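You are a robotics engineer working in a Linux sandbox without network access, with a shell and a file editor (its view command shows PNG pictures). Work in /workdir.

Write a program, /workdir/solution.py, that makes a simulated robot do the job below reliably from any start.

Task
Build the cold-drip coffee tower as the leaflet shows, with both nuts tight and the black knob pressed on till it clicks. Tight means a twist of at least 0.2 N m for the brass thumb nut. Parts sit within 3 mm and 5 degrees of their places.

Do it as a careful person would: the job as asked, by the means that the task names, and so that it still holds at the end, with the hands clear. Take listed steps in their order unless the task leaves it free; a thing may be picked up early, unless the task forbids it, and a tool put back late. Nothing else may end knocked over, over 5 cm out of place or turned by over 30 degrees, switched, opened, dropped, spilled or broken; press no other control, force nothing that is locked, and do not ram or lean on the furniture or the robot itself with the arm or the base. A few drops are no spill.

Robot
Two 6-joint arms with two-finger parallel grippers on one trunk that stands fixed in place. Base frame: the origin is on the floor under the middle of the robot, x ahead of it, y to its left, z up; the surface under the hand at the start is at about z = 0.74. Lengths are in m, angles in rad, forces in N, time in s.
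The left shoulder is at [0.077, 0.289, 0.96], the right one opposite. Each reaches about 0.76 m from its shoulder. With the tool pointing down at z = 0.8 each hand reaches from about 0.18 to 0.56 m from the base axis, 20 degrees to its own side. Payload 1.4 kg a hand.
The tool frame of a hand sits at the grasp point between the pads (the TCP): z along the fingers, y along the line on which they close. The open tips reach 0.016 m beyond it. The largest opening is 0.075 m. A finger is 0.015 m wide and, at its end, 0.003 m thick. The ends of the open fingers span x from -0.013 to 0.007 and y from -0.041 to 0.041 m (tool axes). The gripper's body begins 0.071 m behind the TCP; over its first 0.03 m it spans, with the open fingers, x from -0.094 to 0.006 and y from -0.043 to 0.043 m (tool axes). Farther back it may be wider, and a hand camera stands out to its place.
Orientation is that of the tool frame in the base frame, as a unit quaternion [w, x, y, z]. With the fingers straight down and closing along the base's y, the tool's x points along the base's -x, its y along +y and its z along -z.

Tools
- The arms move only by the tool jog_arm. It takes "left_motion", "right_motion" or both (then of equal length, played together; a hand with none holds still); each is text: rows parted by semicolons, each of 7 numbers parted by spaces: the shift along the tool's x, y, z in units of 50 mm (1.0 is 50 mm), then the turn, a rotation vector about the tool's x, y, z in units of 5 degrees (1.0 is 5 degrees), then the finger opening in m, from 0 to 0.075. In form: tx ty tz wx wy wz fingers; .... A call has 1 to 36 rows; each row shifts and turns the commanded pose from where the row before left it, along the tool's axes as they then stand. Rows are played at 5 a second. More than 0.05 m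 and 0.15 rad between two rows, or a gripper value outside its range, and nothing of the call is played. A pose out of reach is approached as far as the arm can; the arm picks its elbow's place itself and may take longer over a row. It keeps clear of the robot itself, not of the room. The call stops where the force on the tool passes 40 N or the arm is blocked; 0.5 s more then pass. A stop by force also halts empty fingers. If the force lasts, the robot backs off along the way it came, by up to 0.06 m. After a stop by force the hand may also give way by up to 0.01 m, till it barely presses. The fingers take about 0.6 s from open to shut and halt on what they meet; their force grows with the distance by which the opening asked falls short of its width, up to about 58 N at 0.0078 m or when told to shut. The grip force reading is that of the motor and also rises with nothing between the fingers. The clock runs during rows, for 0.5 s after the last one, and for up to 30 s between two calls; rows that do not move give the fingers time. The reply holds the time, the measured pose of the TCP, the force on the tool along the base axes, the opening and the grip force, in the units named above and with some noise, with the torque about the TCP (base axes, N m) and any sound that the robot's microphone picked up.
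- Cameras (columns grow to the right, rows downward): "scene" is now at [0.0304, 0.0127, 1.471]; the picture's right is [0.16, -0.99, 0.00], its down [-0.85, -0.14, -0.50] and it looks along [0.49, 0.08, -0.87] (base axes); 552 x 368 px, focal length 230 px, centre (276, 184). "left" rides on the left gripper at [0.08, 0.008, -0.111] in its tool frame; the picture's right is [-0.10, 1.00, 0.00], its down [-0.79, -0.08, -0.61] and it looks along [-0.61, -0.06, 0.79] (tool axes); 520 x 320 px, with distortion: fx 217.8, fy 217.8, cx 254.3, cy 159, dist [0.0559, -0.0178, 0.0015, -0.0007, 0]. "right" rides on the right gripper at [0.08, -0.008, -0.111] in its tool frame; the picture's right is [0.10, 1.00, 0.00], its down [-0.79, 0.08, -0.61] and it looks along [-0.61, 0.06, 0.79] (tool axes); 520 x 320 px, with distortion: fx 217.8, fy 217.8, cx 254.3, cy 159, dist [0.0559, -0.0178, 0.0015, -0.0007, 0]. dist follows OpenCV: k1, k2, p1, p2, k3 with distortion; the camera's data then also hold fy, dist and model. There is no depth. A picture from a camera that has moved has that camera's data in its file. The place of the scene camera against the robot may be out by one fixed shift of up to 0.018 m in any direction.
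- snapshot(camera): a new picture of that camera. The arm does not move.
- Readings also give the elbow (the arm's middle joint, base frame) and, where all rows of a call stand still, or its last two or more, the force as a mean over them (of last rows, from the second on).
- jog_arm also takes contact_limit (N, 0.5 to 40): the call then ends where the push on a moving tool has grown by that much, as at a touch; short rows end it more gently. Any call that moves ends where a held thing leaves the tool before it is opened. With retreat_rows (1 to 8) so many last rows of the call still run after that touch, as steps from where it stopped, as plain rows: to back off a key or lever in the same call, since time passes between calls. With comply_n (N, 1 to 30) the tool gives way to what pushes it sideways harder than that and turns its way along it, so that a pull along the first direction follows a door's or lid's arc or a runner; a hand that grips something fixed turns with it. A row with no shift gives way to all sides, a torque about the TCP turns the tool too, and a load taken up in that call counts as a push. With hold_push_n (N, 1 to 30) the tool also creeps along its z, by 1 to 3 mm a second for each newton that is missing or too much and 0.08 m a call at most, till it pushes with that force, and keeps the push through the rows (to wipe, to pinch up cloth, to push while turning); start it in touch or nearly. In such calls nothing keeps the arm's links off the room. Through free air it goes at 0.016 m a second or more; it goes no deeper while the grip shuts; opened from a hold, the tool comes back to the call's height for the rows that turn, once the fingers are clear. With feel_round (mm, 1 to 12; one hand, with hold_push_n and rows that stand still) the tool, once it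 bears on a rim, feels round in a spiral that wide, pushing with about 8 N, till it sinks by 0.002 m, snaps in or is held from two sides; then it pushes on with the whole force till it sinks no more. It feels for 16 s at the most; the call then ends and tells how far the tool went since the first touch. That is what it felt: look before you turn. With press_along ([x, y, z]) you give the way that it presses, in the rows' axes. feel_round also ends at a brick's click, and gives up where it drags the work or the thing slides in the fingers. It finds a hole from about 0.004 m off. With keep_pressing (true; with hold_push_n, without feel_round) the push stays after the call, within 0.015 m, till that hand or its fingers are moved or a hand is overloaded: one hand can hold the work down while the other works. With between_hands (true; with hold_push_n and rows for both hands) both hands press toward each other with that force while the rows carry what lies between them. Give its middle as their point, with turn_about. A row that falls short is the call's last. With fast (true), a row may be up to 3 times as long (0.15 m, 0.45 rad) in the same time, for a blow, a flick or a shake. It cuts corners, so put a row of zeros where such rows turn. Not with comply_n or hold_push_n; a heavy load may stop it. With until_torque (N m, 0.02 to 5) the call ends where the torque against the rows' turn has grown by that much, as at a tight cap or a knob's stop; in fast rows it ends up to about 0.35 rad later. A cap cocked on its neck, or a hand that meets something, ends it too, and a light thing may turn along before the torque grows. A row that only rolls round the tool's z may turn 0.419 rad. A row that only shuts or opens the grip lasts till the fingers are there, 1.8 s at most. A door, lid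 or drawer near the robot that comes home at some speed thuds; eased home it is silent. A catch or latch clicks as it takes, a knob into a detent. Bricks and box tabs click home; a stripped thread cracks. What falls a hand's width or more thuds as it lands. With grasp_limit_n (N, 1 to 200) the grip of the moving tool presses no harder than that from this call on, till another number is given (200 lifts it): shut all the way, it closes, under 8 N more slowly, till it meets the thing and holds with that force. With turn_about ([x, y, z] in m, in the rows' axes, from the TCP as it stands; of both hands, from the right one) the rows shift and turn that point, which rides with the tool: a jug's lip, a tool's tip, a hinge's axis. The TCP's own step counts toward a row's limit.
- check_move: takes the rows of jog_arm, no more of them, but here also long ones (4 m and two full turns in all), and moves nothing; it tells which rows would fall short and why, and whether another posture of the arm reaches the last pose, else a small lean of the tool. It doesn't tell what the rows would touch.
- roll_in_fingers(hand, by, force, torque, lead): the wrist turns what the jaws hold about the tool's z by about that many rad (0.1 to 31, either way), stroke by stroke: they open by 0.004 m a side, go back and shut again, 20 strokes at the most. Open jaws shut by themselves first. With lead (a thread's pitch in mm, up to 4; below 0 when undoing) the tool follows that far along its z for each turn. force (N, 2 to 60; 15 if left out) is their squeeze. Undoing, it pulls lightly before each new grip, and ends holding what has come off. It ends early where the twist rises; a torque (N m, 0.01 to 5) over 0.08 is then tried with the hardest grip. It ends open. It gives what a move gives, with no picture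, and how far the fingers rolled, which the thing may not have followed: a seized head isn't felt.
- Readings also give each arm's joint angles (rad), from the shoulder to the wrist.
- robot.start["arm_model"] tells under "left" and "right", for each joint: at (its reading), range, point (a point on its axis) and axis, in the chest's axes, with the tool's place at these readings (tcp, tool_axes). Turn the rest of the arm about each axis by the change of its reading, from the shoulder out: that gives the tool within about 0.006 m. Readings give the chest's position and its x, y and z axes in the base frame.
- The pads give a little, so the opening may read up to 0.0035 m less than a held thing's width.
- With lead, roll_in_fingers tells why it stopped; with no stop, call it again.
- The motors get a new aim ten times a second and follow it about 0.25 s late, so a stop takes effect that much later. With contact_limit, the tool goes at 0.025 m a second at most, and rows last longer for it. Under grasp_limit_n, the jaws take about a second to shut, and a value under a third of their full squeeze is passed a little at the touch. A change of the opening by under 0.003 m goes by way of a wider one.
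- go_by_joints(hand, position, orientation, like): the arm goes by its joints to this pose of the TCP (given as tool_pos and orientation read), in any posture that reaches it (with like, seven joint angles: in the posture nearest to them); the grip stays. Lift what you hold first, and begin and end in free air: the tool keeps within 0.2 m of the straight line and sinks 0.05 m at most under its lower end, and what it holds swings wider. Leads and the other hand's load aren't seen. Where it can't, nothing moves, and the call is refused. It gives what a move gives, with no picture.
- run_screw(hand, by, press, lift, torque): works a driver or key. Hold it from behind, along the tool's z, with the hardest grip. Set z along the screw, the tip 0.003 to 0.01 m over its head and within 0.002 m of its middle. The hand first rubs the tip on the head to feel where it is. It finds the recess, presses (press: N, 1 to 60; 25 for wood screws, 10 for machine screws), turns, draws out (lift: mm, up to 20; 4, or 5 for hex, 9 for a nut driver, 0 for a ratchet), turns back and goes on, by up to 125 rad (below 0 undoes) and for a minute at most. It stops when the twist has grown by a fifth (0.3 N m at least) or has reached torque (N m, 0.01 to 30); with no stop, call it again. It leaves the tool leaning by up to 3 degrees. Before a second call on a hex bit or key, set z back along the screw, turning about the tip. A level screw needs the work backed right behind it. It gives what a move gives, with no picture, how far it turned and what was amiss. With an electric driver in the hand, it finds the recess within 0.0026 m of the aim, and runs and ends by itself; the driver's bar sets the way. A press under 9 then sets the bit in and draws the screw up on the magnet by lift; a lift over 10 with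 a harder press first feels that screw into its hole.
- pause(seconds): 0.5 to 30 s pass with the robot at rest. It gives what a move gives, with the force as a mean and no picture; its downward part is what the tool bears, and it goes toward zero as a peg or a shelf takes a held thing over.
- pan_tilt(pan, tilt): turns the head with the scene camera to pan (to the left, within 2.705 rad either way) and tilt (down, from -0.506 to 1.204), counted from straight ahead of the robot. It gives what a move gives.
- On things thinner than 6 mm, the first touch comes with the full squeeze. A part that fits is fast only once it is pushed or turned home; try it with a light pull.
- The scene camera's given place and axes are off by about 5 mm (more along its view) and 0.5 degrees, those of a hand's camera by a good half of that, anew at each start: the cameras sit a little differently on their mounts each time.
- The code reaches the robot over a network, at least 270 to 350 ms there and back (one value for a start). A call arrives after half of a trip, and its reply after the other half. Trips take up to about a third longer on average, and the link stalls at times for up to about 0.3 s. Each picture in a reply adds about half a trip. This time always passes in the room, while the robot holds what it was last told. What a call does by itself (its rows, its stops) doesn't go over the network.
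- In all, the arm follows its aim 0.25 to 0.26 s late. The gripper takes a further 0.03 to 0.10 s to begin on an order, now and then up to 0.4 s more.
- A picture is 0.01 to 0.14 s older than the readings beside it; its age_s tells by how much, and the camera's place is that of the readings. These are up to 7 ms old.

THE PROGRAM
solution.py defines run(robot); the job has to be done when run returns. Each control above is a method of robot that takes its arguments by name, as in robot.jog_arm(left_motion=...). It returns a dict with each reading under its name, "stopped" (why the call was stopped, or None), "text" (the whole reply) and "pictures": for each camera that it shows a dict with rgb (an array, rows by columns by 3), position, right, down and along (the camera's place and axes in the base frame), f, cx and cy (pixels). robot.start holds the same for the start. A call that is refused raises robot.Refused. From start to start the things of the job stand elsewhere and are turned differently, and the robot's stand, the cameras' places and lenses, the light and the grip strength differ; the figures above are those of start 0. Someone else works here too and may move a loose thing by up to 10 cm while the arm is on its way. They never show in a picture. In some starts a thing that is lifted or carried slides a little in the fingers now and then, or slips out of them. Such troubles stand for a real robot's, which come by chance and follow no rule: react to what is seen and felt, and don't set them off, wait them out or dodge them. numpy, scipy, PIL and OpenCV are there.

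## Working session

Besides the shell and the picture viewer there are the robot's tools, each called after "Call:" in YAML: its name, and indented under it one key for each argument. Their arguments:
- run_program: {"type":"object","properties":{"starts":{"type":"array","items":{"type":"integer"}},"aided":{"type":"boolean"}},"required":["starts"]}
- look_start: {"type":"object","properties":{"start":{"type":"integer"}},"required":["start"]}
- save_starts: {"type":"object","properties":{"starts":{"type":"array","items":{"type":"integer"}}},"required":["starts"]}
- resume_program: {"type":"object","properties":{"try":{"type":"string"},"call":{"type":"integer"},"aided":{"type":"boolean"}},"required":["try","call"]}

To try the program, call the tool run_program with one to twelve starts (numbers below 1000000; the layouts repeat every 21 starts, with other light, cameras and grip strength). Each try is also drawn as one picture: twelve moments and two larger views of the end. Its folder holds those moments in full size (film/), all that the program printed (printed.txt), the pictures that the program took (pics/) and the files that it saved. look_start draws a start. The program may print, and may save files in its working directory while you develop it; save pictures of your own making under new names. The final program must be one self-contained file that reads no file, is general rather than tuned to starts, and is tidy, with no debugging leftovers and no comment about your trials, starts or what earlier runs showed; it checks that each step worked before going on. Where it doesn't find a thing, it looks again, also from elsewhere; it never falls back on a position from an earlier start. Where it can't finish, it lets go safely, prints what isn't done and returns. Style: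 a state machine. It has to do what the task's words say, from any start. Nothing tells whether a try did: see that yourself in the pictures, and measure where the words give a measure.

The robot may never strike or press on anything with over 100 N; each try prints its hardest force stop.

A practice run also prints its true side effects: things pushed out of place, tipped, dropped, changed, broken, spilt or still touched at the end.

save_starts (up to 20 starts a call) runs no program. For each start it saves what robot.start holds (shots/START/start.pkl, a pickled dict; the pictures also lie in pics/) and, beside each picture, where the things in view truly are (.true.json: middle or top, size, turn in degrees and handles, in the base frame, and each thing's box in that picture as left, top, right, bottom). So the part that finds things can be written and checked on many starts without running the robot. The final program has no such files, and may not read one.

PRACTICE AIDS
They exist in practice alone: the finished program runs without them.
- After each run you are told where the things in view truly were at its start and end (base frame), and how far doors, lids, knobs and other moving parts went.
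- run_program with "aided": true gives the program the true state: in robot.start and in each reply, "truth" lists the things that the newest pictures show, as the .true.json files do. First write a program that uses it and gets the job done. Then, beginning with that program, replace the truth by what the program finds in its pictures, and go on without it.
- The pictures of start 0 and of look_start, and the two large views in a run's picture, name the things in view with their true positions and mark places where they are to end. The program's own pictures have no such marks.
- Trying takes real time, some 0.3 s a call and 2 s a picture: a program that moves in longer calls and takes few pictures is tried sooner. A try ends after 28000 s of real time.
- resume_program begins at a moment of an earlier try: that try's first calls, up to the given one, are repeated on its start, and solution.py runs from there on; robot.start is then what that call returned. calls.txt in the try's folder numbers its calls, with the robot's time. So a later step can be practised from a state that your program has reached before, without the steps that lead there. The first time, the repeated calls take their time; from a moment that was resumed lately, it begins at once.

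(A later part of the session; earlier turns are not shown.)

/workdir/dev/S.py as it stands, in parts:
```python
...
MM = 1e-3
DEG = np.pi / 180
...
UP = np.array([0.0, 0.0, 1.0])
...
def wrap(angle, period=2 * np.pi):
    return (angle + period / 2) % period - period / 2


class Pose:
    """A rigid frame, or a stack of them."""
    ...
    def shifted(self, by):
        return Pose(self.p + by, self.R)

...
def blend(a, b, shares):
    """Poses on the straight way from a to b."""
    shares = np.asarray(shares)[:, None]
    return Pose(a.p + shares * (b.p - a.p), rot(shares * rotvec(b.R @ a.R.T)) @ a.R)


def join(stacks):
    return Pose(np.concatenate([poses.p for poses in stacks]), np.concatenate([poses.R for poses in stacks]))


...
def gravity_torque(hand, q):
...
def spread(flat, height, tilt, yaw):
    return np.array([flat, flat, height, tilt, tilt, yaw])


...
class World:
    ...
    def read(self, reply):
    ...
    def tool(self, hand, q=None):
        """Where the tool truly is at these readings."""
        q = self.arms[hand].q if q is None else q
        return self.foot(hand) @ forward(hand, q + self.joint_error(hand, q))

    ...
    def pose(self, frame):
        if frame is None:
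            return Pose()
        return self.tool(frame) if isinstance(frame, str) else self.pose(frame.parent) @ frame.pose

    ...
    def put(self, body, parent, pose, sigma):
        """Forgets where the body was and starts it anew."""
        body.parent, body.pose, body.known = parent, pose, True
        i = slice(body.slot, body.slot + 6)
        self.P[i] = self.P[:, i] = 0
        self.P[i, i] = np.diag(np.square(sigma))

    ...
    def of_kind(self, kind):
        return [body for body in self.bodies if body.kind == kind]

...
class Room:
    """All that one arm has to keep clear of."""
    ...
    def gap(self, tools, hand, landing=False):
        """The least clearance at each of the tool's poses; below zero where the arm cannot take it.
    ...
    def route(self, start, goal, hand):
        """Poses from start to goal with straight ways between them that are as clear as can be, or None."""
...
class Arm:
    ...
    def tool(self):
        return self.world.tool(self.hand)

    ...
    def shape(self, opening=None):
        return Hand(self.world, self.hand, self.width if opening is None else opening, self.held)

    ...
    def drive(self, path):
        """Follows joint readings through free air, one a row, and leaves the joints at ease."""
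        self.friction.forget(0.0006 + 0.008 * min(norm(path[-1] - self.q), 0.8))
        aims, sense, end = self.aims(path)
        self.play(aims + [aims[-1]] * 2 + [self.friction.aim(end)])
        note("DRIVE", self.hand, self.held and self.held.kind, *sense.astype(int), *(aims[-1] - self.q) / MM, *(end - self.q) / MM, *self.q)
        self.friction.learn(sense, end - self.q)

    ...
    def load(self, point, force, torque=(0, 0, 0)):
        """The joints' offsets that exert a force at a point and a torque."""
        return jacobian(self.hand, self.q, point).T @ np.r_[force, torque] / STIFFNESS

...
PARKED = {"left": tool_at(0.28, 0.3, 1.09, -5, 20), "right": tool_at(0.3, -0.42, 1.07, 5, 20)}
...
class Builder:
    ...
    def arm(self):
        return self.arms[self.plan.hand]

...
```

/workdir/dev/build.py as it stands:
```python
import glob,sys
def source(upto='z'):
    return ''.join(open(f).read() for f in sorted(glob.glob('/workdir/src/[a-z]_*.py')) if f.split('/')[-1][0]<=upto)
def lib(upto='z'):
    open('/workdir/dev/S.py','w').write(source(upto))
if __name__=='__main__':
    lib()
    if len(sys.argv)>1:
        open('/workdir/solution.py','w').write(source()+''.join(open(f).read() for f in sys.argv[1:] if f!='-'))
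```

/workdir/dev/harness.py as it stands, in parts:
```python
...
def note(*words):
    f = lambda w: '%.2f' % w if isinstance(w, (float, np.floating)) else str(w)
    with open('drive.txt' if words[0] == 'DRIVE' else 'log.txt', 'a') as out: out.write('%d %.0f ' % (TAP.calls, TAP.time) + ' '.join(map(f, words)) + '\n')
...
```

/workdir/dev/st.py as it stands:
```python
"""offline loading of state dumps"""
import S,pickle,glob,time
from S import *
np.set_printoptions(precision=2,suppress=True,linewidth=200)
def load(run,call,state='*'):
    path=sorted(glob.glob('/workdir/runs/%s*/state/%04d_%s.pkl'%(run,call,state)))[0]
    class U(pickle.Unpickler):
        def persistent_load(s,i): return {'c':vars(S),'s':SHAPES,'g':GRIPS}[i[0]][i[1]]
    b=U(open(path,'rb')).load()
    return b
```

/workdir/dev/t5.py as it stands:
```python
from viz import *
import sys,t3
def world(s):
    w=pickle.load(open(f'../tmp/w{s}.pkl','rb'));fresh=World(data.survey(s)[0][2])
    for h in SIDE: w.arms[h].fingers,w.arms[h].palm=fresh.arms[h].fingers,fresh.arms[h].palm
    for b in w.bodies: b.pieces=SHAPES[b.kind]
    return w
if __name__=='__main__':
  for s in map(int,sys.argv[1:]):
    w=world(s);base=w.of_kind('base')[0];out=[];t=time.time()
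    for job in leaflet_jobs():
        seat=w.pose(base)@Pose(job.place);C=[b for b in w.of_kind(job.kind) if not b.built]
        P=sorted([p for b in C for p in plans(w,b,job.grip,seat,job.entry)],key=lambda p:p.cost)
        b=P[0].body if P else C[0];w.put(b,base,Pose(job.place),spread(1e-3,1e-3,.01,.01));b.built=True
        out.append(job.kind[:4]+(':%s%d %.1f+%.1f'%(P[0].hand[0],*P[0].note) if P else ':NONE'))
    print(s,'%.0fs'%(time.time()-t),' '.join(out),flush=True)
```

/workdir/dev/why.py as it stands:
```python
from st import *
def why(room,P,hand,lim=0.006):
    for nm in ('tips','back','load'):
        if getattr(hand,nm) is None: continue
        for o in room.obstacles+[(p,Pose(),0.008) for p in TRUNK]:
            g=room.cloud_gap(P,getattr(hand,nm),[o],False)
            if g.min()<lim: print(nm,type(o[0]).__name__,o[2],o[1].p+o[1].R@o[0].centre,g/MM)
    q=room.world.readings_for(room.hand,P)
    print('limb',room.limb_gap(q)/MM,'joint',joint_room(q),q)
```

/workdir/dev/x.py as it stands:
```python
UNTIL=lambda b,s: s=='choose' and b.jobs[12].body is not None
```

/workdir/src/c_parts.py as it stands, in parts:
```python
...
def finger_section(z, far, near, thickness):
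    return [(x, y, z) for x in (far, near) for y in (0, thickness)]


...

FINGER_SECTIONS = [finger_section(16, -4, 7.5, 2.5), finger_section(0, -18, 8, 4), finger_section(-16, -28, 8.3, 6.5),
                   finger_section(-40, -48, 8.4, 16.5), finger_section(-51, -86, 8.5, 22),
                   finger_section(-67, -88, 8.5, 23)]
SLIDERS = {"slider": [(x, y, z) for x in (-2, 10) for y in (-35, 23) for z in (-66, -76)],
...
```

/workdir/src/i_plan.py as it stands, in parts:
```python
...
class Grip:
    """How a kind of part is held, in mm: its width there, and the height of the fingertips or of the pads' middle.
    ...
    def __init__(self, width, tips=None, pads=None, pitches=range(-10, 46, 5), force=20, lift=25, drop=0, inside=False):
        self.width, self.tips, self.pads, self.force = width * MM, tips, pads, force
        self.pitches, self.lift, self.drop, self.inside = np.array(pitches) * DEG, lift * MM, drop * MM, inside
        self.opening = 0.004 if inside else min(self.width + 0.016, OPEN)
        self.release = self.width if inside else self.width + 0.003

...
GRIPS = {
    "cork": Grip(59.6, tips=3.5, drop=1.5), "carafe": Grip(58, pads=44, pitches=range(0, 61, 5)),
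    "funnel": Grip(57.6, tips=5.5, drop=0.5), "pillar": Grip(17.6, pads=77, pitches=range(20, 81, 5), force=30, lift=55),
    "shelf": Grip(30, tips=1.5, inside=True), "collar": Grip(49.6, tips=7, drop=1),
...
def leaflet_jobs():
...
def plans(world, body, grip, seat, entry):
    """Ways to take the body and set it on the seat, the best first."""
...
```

```bash
cd /workdir; for r in runs/020_start2{1,3,5,8}; do echo $r; grep -v '^  ' $r/log.txt | awk '$1>34' | head -n 14 | cut -c1-160; done; cd dev;  cat > t6.py <<'E'
from why import *
for run in ('020_start23','020_start25','020_start28'):
  for f in sorted(glob.glob('/workdir/runs/%s/state/*choose*'%run))[1:2]:
    b=load(run,int(f.split('/')[-1][:4]),'choose')
    w=b.world;arm=b.arm;job=b.job
    room,hand=Room(w,arm.hand),arm.shape()
    why(room,arm.tool.shifted(np.outer([0,.02,.05,.1],UP)),hand);print(arm.width)
    r=room.route(arm.tool,PARKED[arm.hand],hand);print([p.p for p in r],np.array([room.gap(blend(p,q,np.linspace(0,1,60)),hand).min()/MM for p,q in zip(r,r[1:])]))
E
python3 t6.py
```

```text
runs/020_start21
35 85 align 0.63 [ 0.8 -0.4 10.1] 0.59 [ 0.  11.9  0.  -5.4 -0.6  0. ] [0.4 0.2 0.3]
36 87 align 0.63 [ 1.2 -0.8 10.1] 0.70 [ 0.  11.8  0.  -3.2  0.1  0. ] [0.4 0.2 0.4]
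37 89 align 0.63 [ 2.6 -1.6 10.3] 1.03 [ 0.  11.6  0.   3.  -0.4  0. ] [0.4 0.3 0.4]
38 90 align 0.63 [ 2.4 -1.4 10.1] 0.96 [ 0.  11.4  0.   2.2 -0.5  0. ] [0.4 0.3 0.4]
39 92 align 0.63 [ 2.4 -1.2 10.2] 0.95 [ 0.  11.7  0.   1.7 -1.5  0. ] [0.4 0.3 0.4]
40 94 enter [ 0.2  0.2 -0.3] [-0.7  0.3  0.7]
41 96 press [ 1.2 -0.3 -2.7] [-1.3  0.9  2.6]
45 100 CHECK cork mat 0.79 [-0.2 -0.8 -0.6] 1.07 [0.4 0.2 0.3]
45 100 PLAN carafe left 60 0.60 1.70 -54.00 5.83
51 125 MOVED carafe [-40.   17.9  -0.1] 0.81
51 125 amiss pillar 0.16
51 125 MOVED pillar [9.3 8.8 0.6] 0.64
51 125 amiss pillar 0.14
51 125 amiss pillar 0.17
runs/020_start23
35 86 align 0.67 [ 4.  -2.9 12.8] 2.13 [ 0.  19.8  0.   4.8  0.9  0. ] [0.4 0.3 0.4]
36 88 align 0.67 [ 3.2 -2.3 12.6] 1.88 [ 0.  19.4  0.   1.1  0.5  0. ] [0.5 0.3 0.4]
37 90 enter [-1.3  0.9 -2.2] [-0.1  1.2  0.7]
38 91 press [-1.5  1.5 -3.9] [-2.6  0.4  3.8]
42 100 CHECK cork mat 0.78 [ 0.9  0.5 -0.1] 0.57 [0.4 0.2 0.4]
42 100 PLAN carafe left 60 0.70 1.70 -12.00 -6.26
45 122    REPLY ['the left forearm leant on something, up to 11 N']
46 128    REPLY ['the left forearm leant on something, up to 9 N']
48 128 amiss rack 0.20
48 128 amiss nut 0.13
48 128 amiss carafe 0.13
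48 128 amiss pillar 0.12
49 134    REPLY ['the left forearm leant on something, up to 14 N']
50 134 amiss nut 0.26
runs/020_start25
35 83 align 0.64 [ 1.3 -0.4 11.4] 0.68 [ 0.  15.6  0.  -6.4 -1.5  0. ] [0.4 0.2 0.3]
36 86 align 0.64 [ 2.6 -0.8 11.9] 0.96 [ 0.  16.4  0.  -1.5 -2.6  0. ] [0.4 0.2 0.3]
37 88 align 0.64 [ 2.6 -1.1 12. ] 0.93 [ 0.  16.5  0.  -1.3 -1.3  0. ] [0.4 0.2 0.4]
38 90 enter [-0.4  0.8 -2. ] [-0.8  0.8  0.9]
39 92 press [-0.2  0.8 -3.7] [0.2 0.3 5.6]
43 100 CHECK cork mat 0.63 [2.  0.9 1.2] 2.22 [0.4 0.2 0.4]
43 100 PLAN carafe left 60 0.60 1.70 -48.00 4.29
45 120    REPLY ['the left forearm leant on something, up to 13 N']
49 130 amiss cork 0.14
49 130 amiss nut 0.07
49 130 amiss carafe 0.21
51 135 amiss rack 0.07
51 135 amiss nut 0.06
51 135 amiss nut 0.12
runs/020_start28
35 81 align 0.71 [ 1.4 -0.7 11.9] 0.62 [ 0.  18.1  0.  -7.2  0.1  0. ] [0.5 0.4 0.5]
36 83 align 0.71 [ 3.4 -1.4 12.1] 1.05 [ 0.  17.7  0.   1.2 -1.2  0. ] [0.6 0.4 0.6]
37 85 enter [-1.4  1.  -3.5] [-2.3  0.4  2.3]
38 86 press [-1.   0.5 -3.9] [-1.5  1.5  5.4]
42 95 amiss filter 0.31
42 95 CHECK cork mat 0.70 [-0.   1.4  1. ] 2.30 [0.4 0.2 0.4]
42 95 PLAN carafe left 60 0.60 1.60 -42.00 -2.42
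48 122 amiss carafe 0.23
48 122 amiss pillar 0.16
48 122 amiss pillar 0.16
50 127 amiss rack 0.14
50 127 amiss carafe 0.24
50 127 amiss pillar 0.13
50 127 amiss pillar 0.13
tips Block 0.0 [0.39 0.07 0.75] [ 4.69 24.69 30.   30.  ]
tips Turned 0.0 [0.39 0.07 0.76] [-0.5  19.39 30.   30.  ]
tips Turned 0.0 [0.39 0.07 0.76] [ 0.7  14.76 30.   30.  ]
back Turned 0.0 [0.38 0.01 0.87] [2.5 2.5 3.  3. ]
back Turned 0.0 [0.39 0.13 0.87] [2.5 2.5 2.5 2.5]
limb [ 8.81 10.68 24.61 36.18] joint [1.02 0.96 0.86 0.68] [[0.59 0.63 1.82 0.51 1.69 0.47]
 [0.59 0.59 1.8  0.58 1.69 0.47]
 [0.59 0.53 1.75 0.68 1.69 0.47]
 [0.59 0.46 1.65 0.86 1.69 0.47]]
0.061Traceback (most recent call last):
  File "/workdir/dev/t6.py", line 8, in <module>
    r=room.route(arm.tool,PARKED[arm.hand],hand);print([p.p for p in r],np.array([room.gap(blend(p,q,np.linspace(0,1,60)),hand).min()/MM for p,q in zip(r,r[1:])]))
                                                                     ^
TypeError: 'NoneType' object is not iterable
```

```bash
cd /workdir; grep -E '^(3[7-9]|4[0-6]) ' runs/020_start23/drive.txt | cut -c1-200; sed -n 37,48p runs/020_start23/calls.txt | cut -c1-200; cd dev; python3 show.py 020_start23 41-49
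```

```text
40 100 DRIVE left None 0 -1 -1 1 0 0 -0.62 -54.24 -37.14 59.36 2.70 -0.22 -0.26 -38.38 -16.72 38.88 2.12 -0.99 0.59 0.63 1.82 0.51 1.69 0.47
43 110 DRIVE right None -1 1 -1 1 -1 -1 -8.78 17.18 -28.92 20.08 -11.33 -6.73 0.75 0.88 -5.37 6.12 3.11 9.47 -0.45 -0.12 1.56 1.36 1.43 -0.52
45 122 DRIVE left None 1 1 1 -1 1 1 7.69 -12.00 -23.78 -104.64 99.81 42.87 0.30 -27.39 -21.55 -103.24 87.15 28.43 1.05 0.54 1.73 0.24 2.19 0.49
37 89.5 s jog_arm
38 91.4 s jog_arm
39 97.7 s jog_arm
40 100.1 s jog_arm
41 100.5 s snapshot
42 101.0 s snapshot
43 109.7 s jog_arm
44 119.0 s jog_arm
45 122.5 s jog_arm
46 128.5 s jog_arm
47 128.8 s snapshot
48 129.4 s snapshot
```

View /workdir/tmp/a.png

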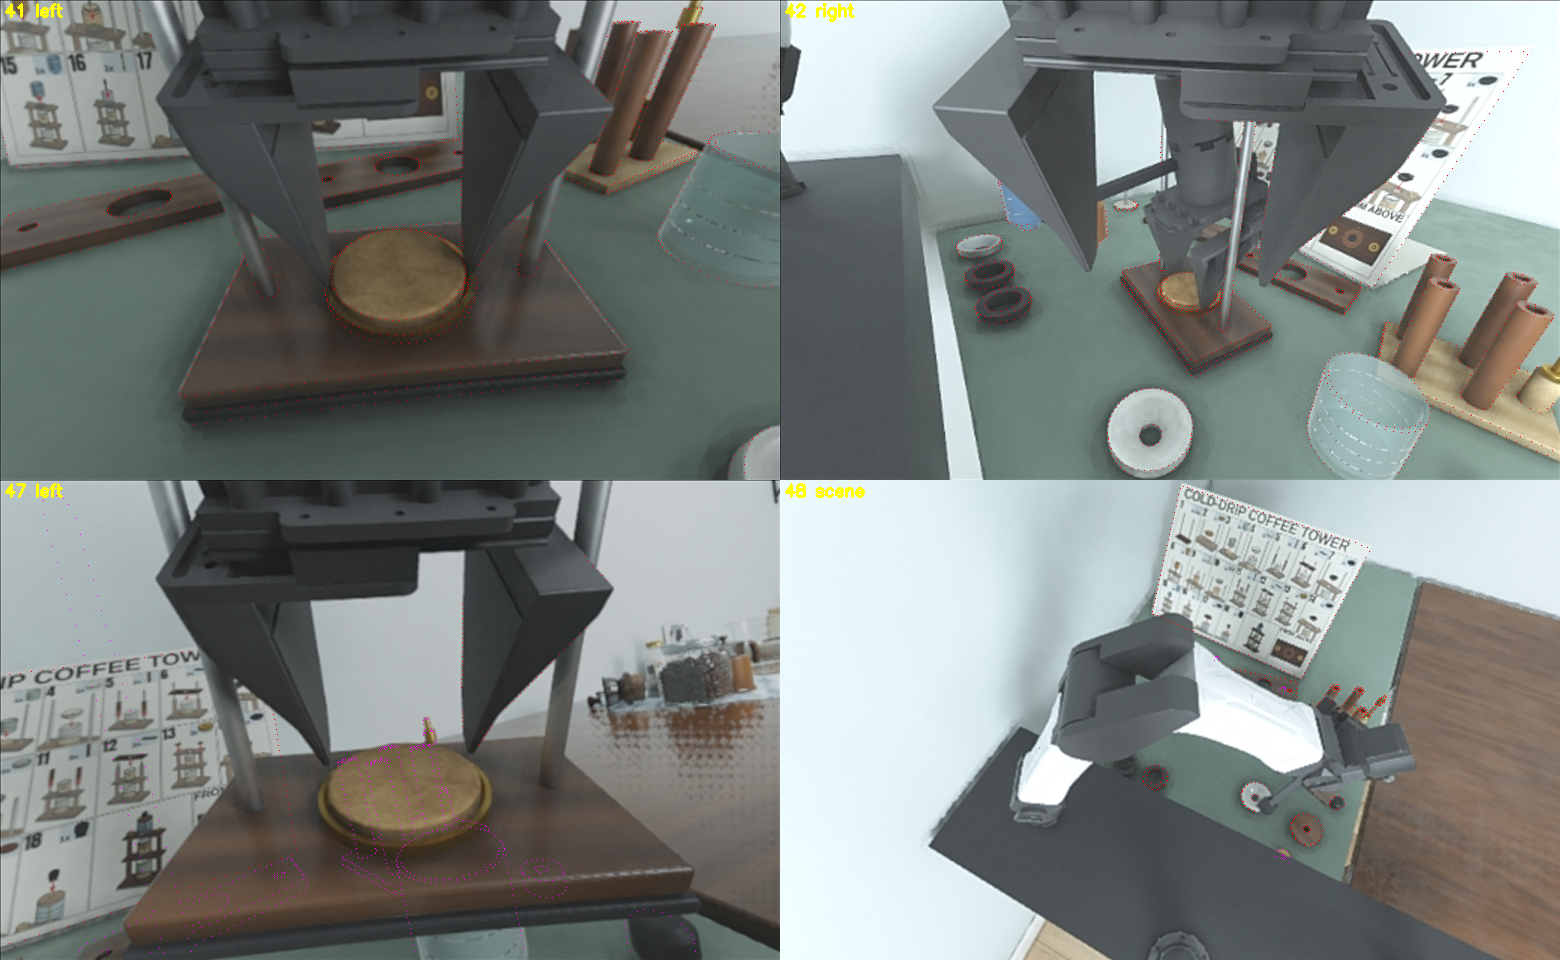

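```bash
cd /workdir/dev; python3 - <<'E'
import pickle
for run in ('020_start23','020_start21','020_start25','020_start28','018_start22'):
  r=pickle.load(open('/workdir/runs/%s/rec.pkl'%run,'rb'));print(run)
  for i in range(35,47):
    n,kw,x=r[i-1]
    if n!='jog_arm':continue
    h='left' if 'left_motion' in kw else 'right'
    print(i,h,kw[h+'_motion'].split()[-1],x[h+'_opening'],x[h+'_grasp_force'],x[h+'_wrist_force'],x[h+'_tool_pos'],x['time'])
E
python3 show.py 020_start23 41 47 raw; python3 -c "
import cv2;a=cv2.imread('/workdir/tmp/a.png');cv2.imwrite('/workdir/tmp/a.png',cv2.resize(a[0:330,100:680],None,fx=2.2,fy=2.2,interpolation=cv2.INTER_CUBIC))"
```

```text
020_start23
35 left 0.000000 0.0583 19.0 [-1.0, 0.2, 0.4] [0.3854, 0.084, 0.7876] 85.8
36 left 0.000000 0.0583 19.7 [-1.0, 0.8, 0.5] [0.3849, 0.0844, 0.7875] 87.5
37 left 0.000000 0.0583 19.2 [-0.1, 1.2, 0.7] [0.3807, 0.087, 0.7782] 89.5
38 left 0.000000 0.0583 19.7 [-2.6, 0.4, 3.8] [0.381, 0.0873, 0.7769] 91.4
39 left 0.065600 0.061 0.0 [-0.7, -0.6, -1.0] [0.3812, 0.0866, 0.7773] 97.7
40 left 0.065600 0.061 0.1 [1.5, -1.6, -6.6] [0.3779, 0.0882, 0.7785] 100.1
43 right 0.075000 0.075 0.1 [-0.6, 0.6, -0.3] [0.3033, -0.4161, 1.0717] 109.7
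44 left 0.065600 0.0613 0.0 [2.3, -4.6, -8.9] [0.4627, 0.0224, 1.0167] 119.0
45 left 0.065600 0.0611 0.0 [-6.0, -6.1, -6.3] [0.3694, -0.0781, 0.8728] 122.5
46 left 0.074000 0.0613 0.1 [-2.3, -1.0, -9.8] [0.3623, -0.0689, 0.8661] 128.5
020_start21
35 left 0.000000 0.0579 17.1 [-0.8, 0.0, -1.0] [0.4497, 0.053, 0.79] 85.3
36 left 0.000000 0.0579 17.2 [0.5, -0.3, -0.8] [0.45, 0.0525, 0.79] 87.0
37 left 0.000000 0.0579 17.3 [1.2, -0.9, 0.2] [0.4514, 0.0518, 0.7901] 88.7
38 left 0.000000 0.0579 17.1 [-1.0, 1.1, 0.3] [0.4513, 0.0519, 0.79] 90.3
39 left 0.000000 0.0579 16.4 [-1.0, 1.1, -0.8] [0.4513, 0.0521, 0.7901] 92.0
40 left 0.000000 0.0579 16.6 [-0.7, 0.3, 0.7] [0.4493, 0.0533, 0.7846] 94.1
41 left 0.000000 0.0579 16.4 [-1.3, 0.9, 2.6] [0.4501, 0.0527, 0.7822] 96.0
42 left 0.061600 0.0612 0.0 [-1.5, 0.5, 0.4] [0.4504, 0.0536, 0.7826] 97.4
43 left 0.061600 0.0612 0.3 [1.6, -1.9, -4.8] [0.4475, 0.0554, 0.7848] 99.8
46 right 0.075000 0.0749 0.1 [0.4, 0.4, -0.2] [0.3033, -0.4177, 1.0681] 109.9
020_start25
36 left 0.000000 0.0584 16.1 [-1.9, 1.0, -1.3] [0.444, 0.098, 0.7892] 86.2
37 left 0.000000 0.0584 16.6 [-1.1, 0.1, 1.0] [0.444, 0.0978, 0.7893] 87.8
38 left 0.000000 0.0584 16.5 [-0.8, 0.8, 0.9] [0.4411, 0.0992, 0.7804] 89.9
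39 left 0.000000 0.0584 16.7 [0.2, 0.3, 5.6] [0.4417, 0.0999, 0.7787] 91.7
40 left 0.068600 0.061 0.1 [-0.6, -1.1, 0.5] [0.4421, 0.1003, 0.7804] 97.9
41 left 0.068600 0.061 0.0 [0.5, -1.3, -7.8] [0.438, 0.1026, 0.7826] 100.3
44 right 0.075000 0.0749 0.2 [0.5, -0.7, 0.5] [0.2985, -0.4194, 1.0713] 110.4
45 left 0.068600 0.0611 0.0 [3.3, -3.7, -8.2] [0.4787, -0.0204, 0.9067] 119.7
46 left 0.068600 0.0611 0.0 [0.8, -1.7, -8.4] [0.357, -0.0213, 0.8635] 124.0
020_start28
35 left 0.000000 0.0589 17.3 [-0.6, 0.2, -0.7] [0.4338, 0.1297, 0.7911] 81.3
36 left 0.000000 0.0589 17.1 [-1.4, -0.3, 0.2] [0.4357, 0.1291, 0.7913] 82.9
37 left 0.000000 0.0589 17.0 [-2.3, 0.4, 2.3] [0.4314, 0.1312, 0.7808] 84.9
38 left 0.000000 0.0589 16.8 [-1.5, 1.5, 5.4] [0.4315, 0.1301, 0.7805] 86.5
39 left 0.067600 0.0611 0.0 [-0.9, 0.6, 0.1] [0.4324, 0.1305, 0.7812] 92.6
40 left 0.067600 0.0611 0.0 [-0.6, -0.2, -7.3] [0.4285, 0.1321, 0.7838] 95.1
43 right 0.075000 0.0751 0.0 [-0.8, -0.1, -0.7] [0.2982, -0.4251, 1.0733] 105.2
44 left 0.067600 0.0611 0.1 [-0.5, 0.5, -6.9] [0.3695, 0.005, 0.8846] 114.3
45 left 0.067600 0.0611 0.3 [0.0, -0.9, -7.3] [0.3744, -0.0139, 0.8748] 116.3
46 left 0.074000 0.0611 0.0 [0.6, 0.3, -7.1] [0.3616, -0.0001, 0.8606] 122.5
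018_start22
35 right 0.000000 0.058 16.1 [-0.8, 0.6, -1.2] [0.3596, 0.07, 0.791] 84.3
36 right 0.000000 0.058 16.0 [-0.4, -1.6, 0.6] [0.358, 0.0684, 0.7851] 86.3
37 right 0.000000 0.058 16.4 [1.8, 1.8, -0.3] [0.3582, 0.0705, 0.7851] 88.9
38 right 0.072600 0.0731 0.1 [-0.2, -0.4, -0.4] [0.3587, 0.0701, 0.7849] 90.4
39 right 0.072600 0.0731 0.1 [0.3, 0.3, 0.3] [0.36, 0.0714, 0.806] 92.9
42 left 0.075000 0.075 0.1 [-0.4, 0.5, -0.9] [0.2774, 0.2939, 1.0914] 102.4
43 right 0.072600 0.0731 0.1 [1.1, 0.4, -0.3] [0.3607, -0.1452, 0.935] 111.4
44 right 0.072600 0.0731 0.1 [-0.6, 0.1, 0.6] [0.3554, -0.1577, 0.9233] 113.2
45 right 0.074000 0.0731 0.0 [-1.5, 0.5, 0.5] [0.3554, -0.1577, 0.9228] 114.5
```

View /workdir/tmp/a.png

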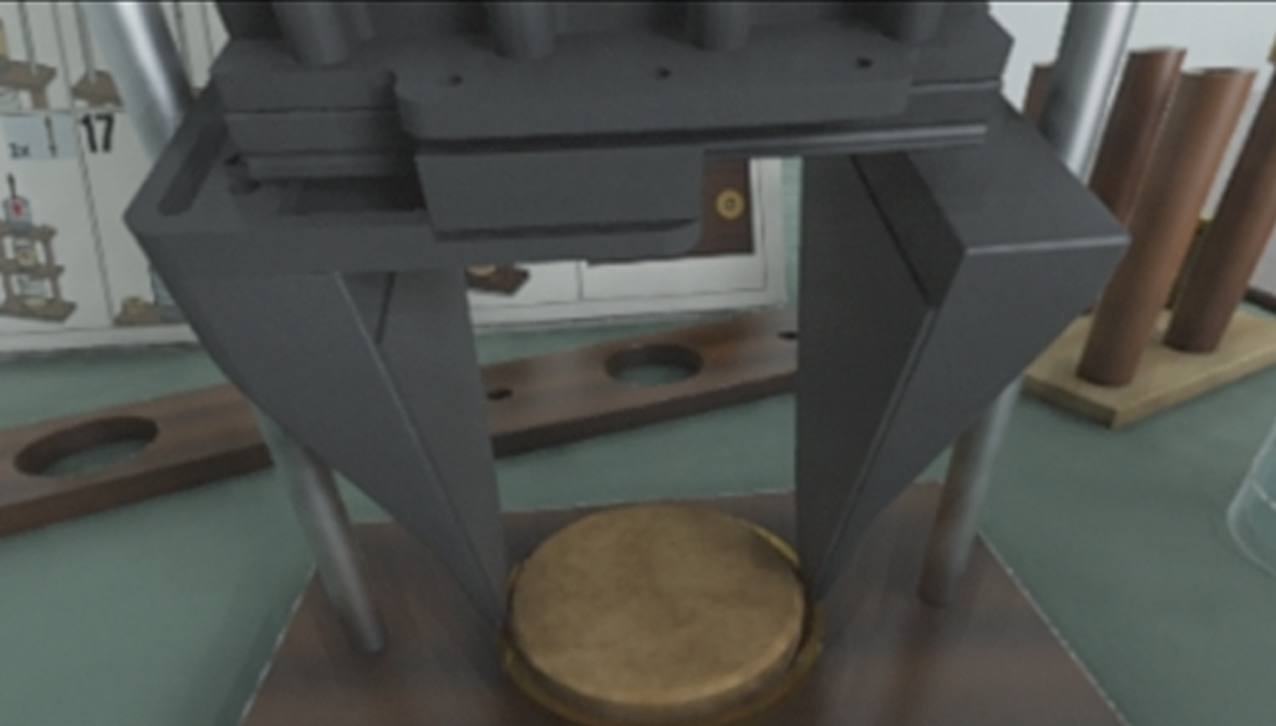

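```bash
cd /workdir; python3 - <<'E'
s=open('src/c_parts.py').read()
s=s.replace('''FINGER_SECTIONS = [finger_section(16, -4, 7.5, 2.5), finger_section(0, -18, 8, 4), finger_section(-16, -28, 8.3, 6.5),
                   finger_section(-40, -48, 8.4, 16.5), finger_section(-51, -86, 8.5, 22),
                   finger_section(-67, -88, 8.5, 23)]''','''FINGER_SECTIONS = [finger_section(16, -4, 7.5, 3), finger_section(0, -18, 8, 4.5), finger_section(-16, -28, 8.3, 7.5),
                   finger_section(-40, -48, 8.4, 18.5), finger_section(-51, -86, 8.5, 24.5),
                   finger_section(-67, -88, 8.5, 25.5)]''')
open('src/c_parts.py','w').write(s)
s=open('src/i_plan.py').read()
s=s.replace('"cork": Grip(59.6, tips=3.5, drop=1.5)','"cork": Grip(59.6, tips=3.5, drop=1.5, pitches=range(-20, 61, 5))')
s=s.replace('"funnel": Grip(57.6, tips=5.5, drop=0.5)','"funnel": Grip(57.6, tips=5.5, drop=0.5, pitches=range(-20, 61, 5))')
s=s.replace("self.width + 0.003","self.width + 0.001")
open('src/i_plan.py','w').write(s)
E
cd dev; python3 build.py harness.py x.py; cat > t9.py <<'E'
from t5 import *
for s in map(int,sys.argv[1:]):
    w=world(s);base=w.of_kind('base')[0];out=[]
    for job in leaflet_jobs()[:3]:
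        seat=w.pose(base)@Pose(job.place);b=w.of_kind(job.kind)[0]
        P=plans(w,b,job.grip,seat,job.entry)
        w.put(b,base,Pose(job.place),spread(1e-3,1e-3,.01,.01));b.built=True
        out.append(job.kind[:4]+':'+' '.join('%s%d/%.0f %.1f+%.1f'%(p.hand[0],p.note[0],wrap(p.leave_yaw-seat.yaw-np.pi/2,np.pi)/DEG,*p.note[1:]) for p in P[:2]))
    print(s,' | '.join(out),flush=True)
E
(python3 t9.py 0 1 2 3 4 5 6 7 8 9 > ../tmp/o1.txt &  python3 t9.py 10 11 12 13 14 15 16 17 18 19 > ../tmp/o2.txt; wait); cat ../tmp/o1.txt ../tmp/o2.txt
```

```text
0 cork:l10/0 0.2+13.1 l15/0 0.2+13.1 | cara:l60/0 0.6+2.3 r60/0 0.6+2.3 | funn:l15/0 0.2+6.7 l20/0 0.2+6.7
1 cork:r-15/0 2.6+3.2 r-10/0 0.4+6.4 | cara:l60/0 0.8+2.3 r60/0 0.7+2.6 | funn:r-20/0 0.7+2.6 r-15/0 0.6+3.2
2 cork:r-15/-6 5.6+7.3 l-20/66 0.3+13.6 | cara:l60/0 0.7+2.3 r60/0 0.6+2.6 | funn:r-20/-6 0.3+3.2 r-15/-6 0.3+6.3
3 cork:l15/0 0.2+13.0 l50/0 0.7+13.0 | cara:l60/0 0.6+2.2 r60/0 0.6+2.3 | funn:l15/0 0.1+6.7 l20/0 0.1+6.7
4 cork:l15/0 0.2+13.0 r50/0 0.7+13.1 | cara:l60/0 0.6+2.2 r60/0 0.6+2.3 | funn:l15/0 0.1+6.7 l20/0 0.1+6.7
5 cork:r50/6 0.7+13.0 l50/6 0.8+13.1 | cara:l60/0 0.6+2.8 r60/0 0.6+2.8 | funn:l50/6 0.5+6.7 r50/6 0.5+6.7
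6 cork:l10/0 0.2+13.0 l15/0 0.2+13.0 | cara:l60/0 0.6+2.2 r60/0 0.6+2.3 | funn:l15/0 0.1+6.7 l10/0 0.1+6.7
7 cork:l20/0 0.2+13.0 l-20/66 0.2+13.4 | cara:l60/0 0.6+2.1 r60/0 0.6+2.2 | funn:l15/0 0.2+6.7 l20/0 0.2+6.6
8 cork:l15/0 0.2+13.0 l20/0 0.2+13.0 | cara:l60/0 0.6+2.3 r60/0 0.6+2.3 | funn:l15/0 0.4+6.7 l20/0 0.4+6.7
9 cork:l15/0 0.2+13.0 r50/0 0.7+13.1 | cara:l60/0 0.6+2.3 r60/0 0.6+2.4 | funn:l15/0 0.1+6.7 l25/0 0.1+6.7
10 cork:r-20/-6 0.5+4.1 r-15/-6 0.4+8.1 | cara:l60/0 0.6+2.3 r60/0 0.6+2.5 | funn:l15/0 0.1+6.7 l20/0 0.1+6.7
11 cork:l-10/0 0.4+3.3 l-20/12 0.5+11.6 | cara:l60/0 0.6+2.4 r60/0 0.6+2.4 | funn:l-15/0 0.3+6.8 r15/0 1.2+6.8
12 cork:l15/0 0.2+13.0 l20/0 0.2+13.0 | cara:l60/0 0.6+2.2 r60/0 0.6+2.3 | funn:l50/0 1.1+6.7 r50/0 1.7+6.8
13 cork:l50/0 0.7+13.0 r50/0 0.7+13.1 | cara:r60/0 0.6+2.4 l60/0 0.9+2.3 | funn:l15/0 0.1+6.7 l50/0 0.5+6.7
14 cork:l10/0 0.3+13.0 l15/0 0.3+13.0 | cara:l60/0 0.6+2.3 r60/0 0.6+2.4 | funn:l15/0 0.1+6.7 l20/0 0.1+6.7
15 cork:l10/0 0.4+13.0 r50/0 0.7+13.1 | cara:l60/0 0.6+2.7 r60/0 0.6+2.8 | funn:l15/0 0.1+6.7 l10/0 0.1+6.7
16 cork:l15/0 0.2+13.0 r50/0 0.7+13.1 | cara:l60/0 0.6+2.2 r60/0 0.6+2.3 | funn:l15/0 0.1+6.7 l20/0 0.1+6.7
17 cork:l15/0 0.2+13.0 l20/0 0.2+13.0 | cara:l60/0 0.6+2.2 l55/0 0.2+6.7 | funn:l15/0 0.2+6.6 l10/0 0.2+6.7
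18 cork:l-20/0 0.5+1.9 l-15/0 0.5+2.5 | cara:r60/0 0.6+2.4 r55/0 0.2+6.7 | funn:l-20/0 1.5+1.8 l-15/6 1.3+5.2
19 cork:l20/0 0.2+13.0 l-20/66 0.2+13.5 | cara:l60/0 0.6+2.2 r60/0 0.6+2.3 | funn:l15/0 0.1+6.7 l20/0 0.1+6.7
```

```bash
cd /workdir/dev; python3 - <<'E'
import glob,numpy as np
np.set_printoptions(precision=1,suppress=True,linewidth=200)
R=[]
for f in sorted(glob.glob('../runs/0[12][0789]*/drive.txt')):
    for l in open(f):
        t=l.split();v=np.array(t[5:],float)
        if '020' in f and int(t[0])>39: continue
        R.append((t[4],v))
V=np.array([v for _,v in R]);S=V[:,12:18];sense=V[:,:6]
print(len(V));print('p50',np.percentile(abs(S),50,0));print('p95',np.percentile(abs(S),95,0));print('max',abs(S).max(0))
for k in set(k for k,_ in R):
    m=np.array([a==k for a,_ in R]);print(k,m.sum(),S[m].mean(0),S[m].std(0), (V[m,6:12]).mean(0))
E
```

```text
239
p50 [0.9 3.  2.5 3.6 1.6 1.4]
p95 [ 4.8 19.5  9.6 11.5  5.5  7.4]
max [  7.2  97.9  45.9 124.5  15.4  13.8]
None 167 [ 0.   3.   0.1 -2.9 -0.2  0.1] [ 2.5 13.3  6.1 16.5  3.1  3.7] [  0.   13.4  -5.8 -10.7  -4.6  -0.8]
carafe 13 [ 0.1  2.1  0.  -0.8  3.3  0. ] [0.7 6.9 1.6 4.4 3.  1.9] [ -2.1  -1.1   0.3 -11.    9.6  -3.3]
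cork 59 [ 0.2 -2.4  0.5 -0.7  0.4  0.4] [1.  9.2 4.6 4.  1.8 2. ] [-1.6  0.3 -3.9 -5.1  1.3 -0.8]
```

```bash
cd /workdir/dev; python3 - <<'E'
import glob,numpy as np
np.set_printoptions(precision=0,suppress=True,linewidth=200)
for f in sorted(glob.glob('../runs/0[12][0789]*/drive.txt')):
    for l in open(f):
        t=l.split();v=np.array(t[5:],float)
        if '020' in f and int(t[0])>39 or '018_start22' in f and int(t[0])>82: continue
        if abs(v[12:18]).max()>13: print(f[8:19],t[0],t[3],t[4],v[:6],v[12:18],t[-6:])
E
```

```text
017_start22 15 right None [ 1.  1. -1.  1. -1. -1.] [ 2. 13.  3. -2. -2. -1.] ['1.09', '0.87', '1.08', '1.31', '1.47', '0.48']
017_start22 24 right cork [ 0. -1. -1.  1.  0.  0.] [ -1. -33.  14.  -9.   0.   2.] ['1.07', '1.15', '0.89', '1.28', '1.47', '0.45']
017_start22 40 right None [ 0. -1. -1.  1.  0.  0.] [  1. -14.  -4.   5.   0.   2.] ['1.08', '0.81', '1.52', '0.71', '1.86', '-1.87']
017_start22 57 right carafe [ 0. -1. -1.  1.  0.  0.] [ 0. 18. -4. -8. -0.  2.] ['0.23', '0.22', '2.84', '-0.89', '1.04', '-0.31']
017_start23 7 right None [ 1.  1. -1. -1. -1.  1.] [ 0.  2. -7. 18.  1.  2.] ['0.81', '0.11', '1.63', '1.35', '1.61', '0.56']
017_start24 25 left cork [ 0. -1. -1.  1.  0.  0.] [  1. -23.   8.   1.   0.  -0.] ['0.78', '0.56', '1.93', '0.43', '1.60', '0.01']
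018_start22 15 right None [ 1.  1. -1.  1.  1. -1.] [ 1. 13. -2. -0.  1.  2.] ['1.16', '0.81', '1.10', '1.35', '1.62', '-0.38']
018_start22 23 right cork [ 0. -1. -1.  1.  0.  0.] [  1. -34.  14.  -8.   0.   2.] ['1.21', '1.17', '0.86', '1.31', '1.61', '-0.34']
018_start22 25 left None [ 1.  1. -1.  1.  1. -1.] [ 1. 14. -3.  4. -4. -6.] ['0.11', '0.57', '1.34', '1.38', '1.15', '-2.00']
018_start22 44 right None [-1. -1.  1. -1. -1.  1.] [ 1. 15.  1. -0. -3. -4.] ['0.23', '-0.31', '2.65', '-0.18', '1.05', '-0.30']
018_start22 48 right None [-1.  1.  1. -1. -1. -1.] [ -2. -27.   2.  -4.   2.   3.] ['0.23', '0.16', '2.82', '-0.76', '1.04', '-0.31']
018_start22 53 right carafe [ 0. -1. -1.  1.  0.  0.] [ 0. 17. -2.  1. -0.  2.] ['0.23', '0.22', '2.85', '-0.90', '1.05', '-0.31']
018_start22 78 right None [ 1.  1. -1. -1.  1.  1.] [ -4.   1.  -9.   5. -15. -14.] ['-0.50', '-0.07', '1.53', '1.40', '1.40', '-0.52']
018_start23 7 right None [ 1.  1. -1. -1. -1.  1.] [ 0. -0. -3. 16.  3.  1.] ['0.81', '0.11', '1.62', '1.35', '1.61', '0.57']
018_start23 24 left cork [ 0. -1. -1.  1.  0.  0.] [ -0. -14.   7.  -2.  -2.  -0.] ['0.74', '0.35', '2.27', '0.33', '1.54', '-0.11']
018_start25 25 left cork [ 0. -1. -1.  1.  0.  0.] [  2. -14.   2.  -3.  -0.   0.] ['0.80', '0.45', '2.12', '0.33', '1.52', '-0.01']
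020_start21 25 left cork [ 0. -1. -1.  1.  0.  0.] [  1. -20.   1.  -3.   0.  -0.] ['0.75', '0.53', '1.98', '0.40', '1.56', '-0.04']
020_start23 25 left cork [ 0. -1. -1.  1.  0.  0.] [ -0. -19.  11.  -9.   0.  -0.] ['0.73', '0.36', '2.26', '0.36', '1.45', '-0.41']
020_start25 27 left cork [ 0. -1. -1.  1.  0.  0.] [  3. -14.   4.   2.   2.   2.] ['0.81', '0.45', '2.11', '0.33', '1.50', '-0.10']
020_start28 1 left None [-1. -1. -1.  1. -1. -1.] [ 1. -9. 15. -9.  1. -2.] ['-0.07', '-0.01', '1.35', '1.39', '1.43', '-0.30']
```

```bash
cd /workdir/dev; cat > an7.py <<'E'
import glob,sys
from S import *
np.set_printoptions(precision=1,suppress=True,linewidth=200)
R=[]
for f in sorted(glob.glob('../runs/0[12][0789]*/drive.txt')):
    prev={}
    for l in open(f):
        t=l.split();v=np.array(t[5:],float)
        if '020' in f and int(t[0])>39 or '018_start22' in f and int(t[0])>82 or '019' in f: continue
        q=v[18:];mv=abs(q-prev.get(t[3],q+1));prev[t[3]]=q
        R.append((f.split('start')[1][:2]+t[3][0],v[:6],v[6:12],gravity_torque(t[3],q),mv,q))
key=np.array([r[0] for r in R]);sense,lag,tau,mv,q=(np.array([r[i] for r in R]) for i in range(1,6))
for j in range(6):
    m=(sense[:,j]!=0)&(mv[:,j]>0.025)
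    s=sense[m,j];T=tau[m,j]
    for name,A in (('const',np.c_[1+0*s,s]),('load',np.c_[1+0*s,s,T,s*abs(T)])):
        x=np.linalg.lstsq(A,lag[m,j],rcond=None)[0];r=lag[m,j]-A@x
        print(j,name,m.sum(),x,'res %.1f'%r.std(),'tau',np.percentile(T,[5,50,95]))
    if j in(1,2,3):
        for k in sorted(set(key)):
            mm=key[m]==k
            if mm.sum()>7:
                x=np.linalg.lstsq(A[mm],lag[m,j][mm],rcond=None)[0];print('    ',k,mm.sum(),x,'%.1f'%(lag[m,j][mm]-A[mm]@x).std())
E
python3 an7.py
```

```text
0 const 125 [0.3 8.6] res 2.2 tau [0. 0. 0.]
0 load 125 [0.3 8.6 0.  0. ] res 2.2 tau [0. 0. 0.]
1 const 152 [-1.9 18.8] res 5.4 tau [ 3.3  5.7 10.7]
1 load 152 [-1.7  6.  -0.2  2.2] res 3.0 tau [ 3.3  5.7 10.7]
     21l 9 [ 1.9  6.3 -0.7  2. ] 1.5
     22l 13 [-3.8 -5.1 -1.   4.4] 1.6
     22r 27 [-4.2  5.6 -0.1  2.2] 3.1
     23l 25 [-4.6  4.8  0.2  2.4] 2.4
     23r 12 [3.  3.  1.1 1.1] 1.1
     24l 8 [-3.9 -2.   0.4  3.3] 1.5
     25l 17 [-3.   7.8  0.2  1.7] 2.0
     25r 8 [ 37347.4 -37337.1  -7345.3   7346.2] 3.0
     28l 17 [-2.2  5.7 -0.1  2.4] 2.1
     28r 8 [-0.9 -0.9  1.7  1.7] 2.3
2 const 149 [-3.3 15.5] res 4.4 tau [3.7 5.  5.4]
2 load 149 [ 0.2  6.8 -0.7  1.8] res 4.3 tau [3.7 5.  5.4]
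     21l 8 [-19.6  -5.3   3.    4.1] 1.4
     22l 13 [-514943.6 -514849.3  101683.1  101668.4] 2.8
     22r 28 [ 26.2 -15.2  -5.8   6.2] 4.9
     23l 23 [-4.1  2.6  0.5  2.4] 3.1
     23r 12 [-8.7  9.1  0.8  1.3] 2.6
     25l 16 [-4.2  8.2  0.4  1.9] 3.1
     25r 9 [357.6 361.7 -71.4 -68.5] 1.8
     28l 16 [-8.8 12.2  1.3  0.4] 5.1
     28r 9 [-867.7 -790.9  169.1  158. ] 2.6
3 const 160 [-1.3 14.3] res 4.1 tau [-0.2  0.3  1.1]
3 load 160 [-0.1 14.3 -3.4 -0.4] res 3.9 tau [-0.2  0.3  1.1]
     21l 10 [ 0.6 17.  -0.4 -5.8] 3.0
     22l 12 [ 1.1  9.9 -9.1 15.9] 2.0
     22r 33 [-0.5 14.3 -5.7 -2.6] 4.0
     23l 26 [ -6.5  18.4  16.8 -12.3] 3.0
     23r 14 [ 11.2  21.4 -25.2 -18.6] 1.7
     24l 8 [ 4.8  8.7  0.7 20.3] 2.8
     25l 16 [-3.9 13.6  8.2 -4. ] 3.0
     25r 9 [ 2.6 16.5 -4.1  2.3] 2.1
     28l 16 [ -2.8  17.8   0.5 -12.9] 3.5
     28r 8 [-751.1 -736.9 1770.5 1773.6] 1.4
4 const 119 [-0.1 14.2] res 2.9 tau [-0.1  0.   0.1]
4 load 119 [  0.4  13.6 -20.    6.8] res 2.7 tau [-0.1  0.   0.1]
5 const 126 [ 0.2 14.1] res 3.2 tau [-0. -0.  0.]
5 load 126 [   0.2   13.2 -341.8 1570.5] res 3.2 tau [-0. -0.  0.]
```

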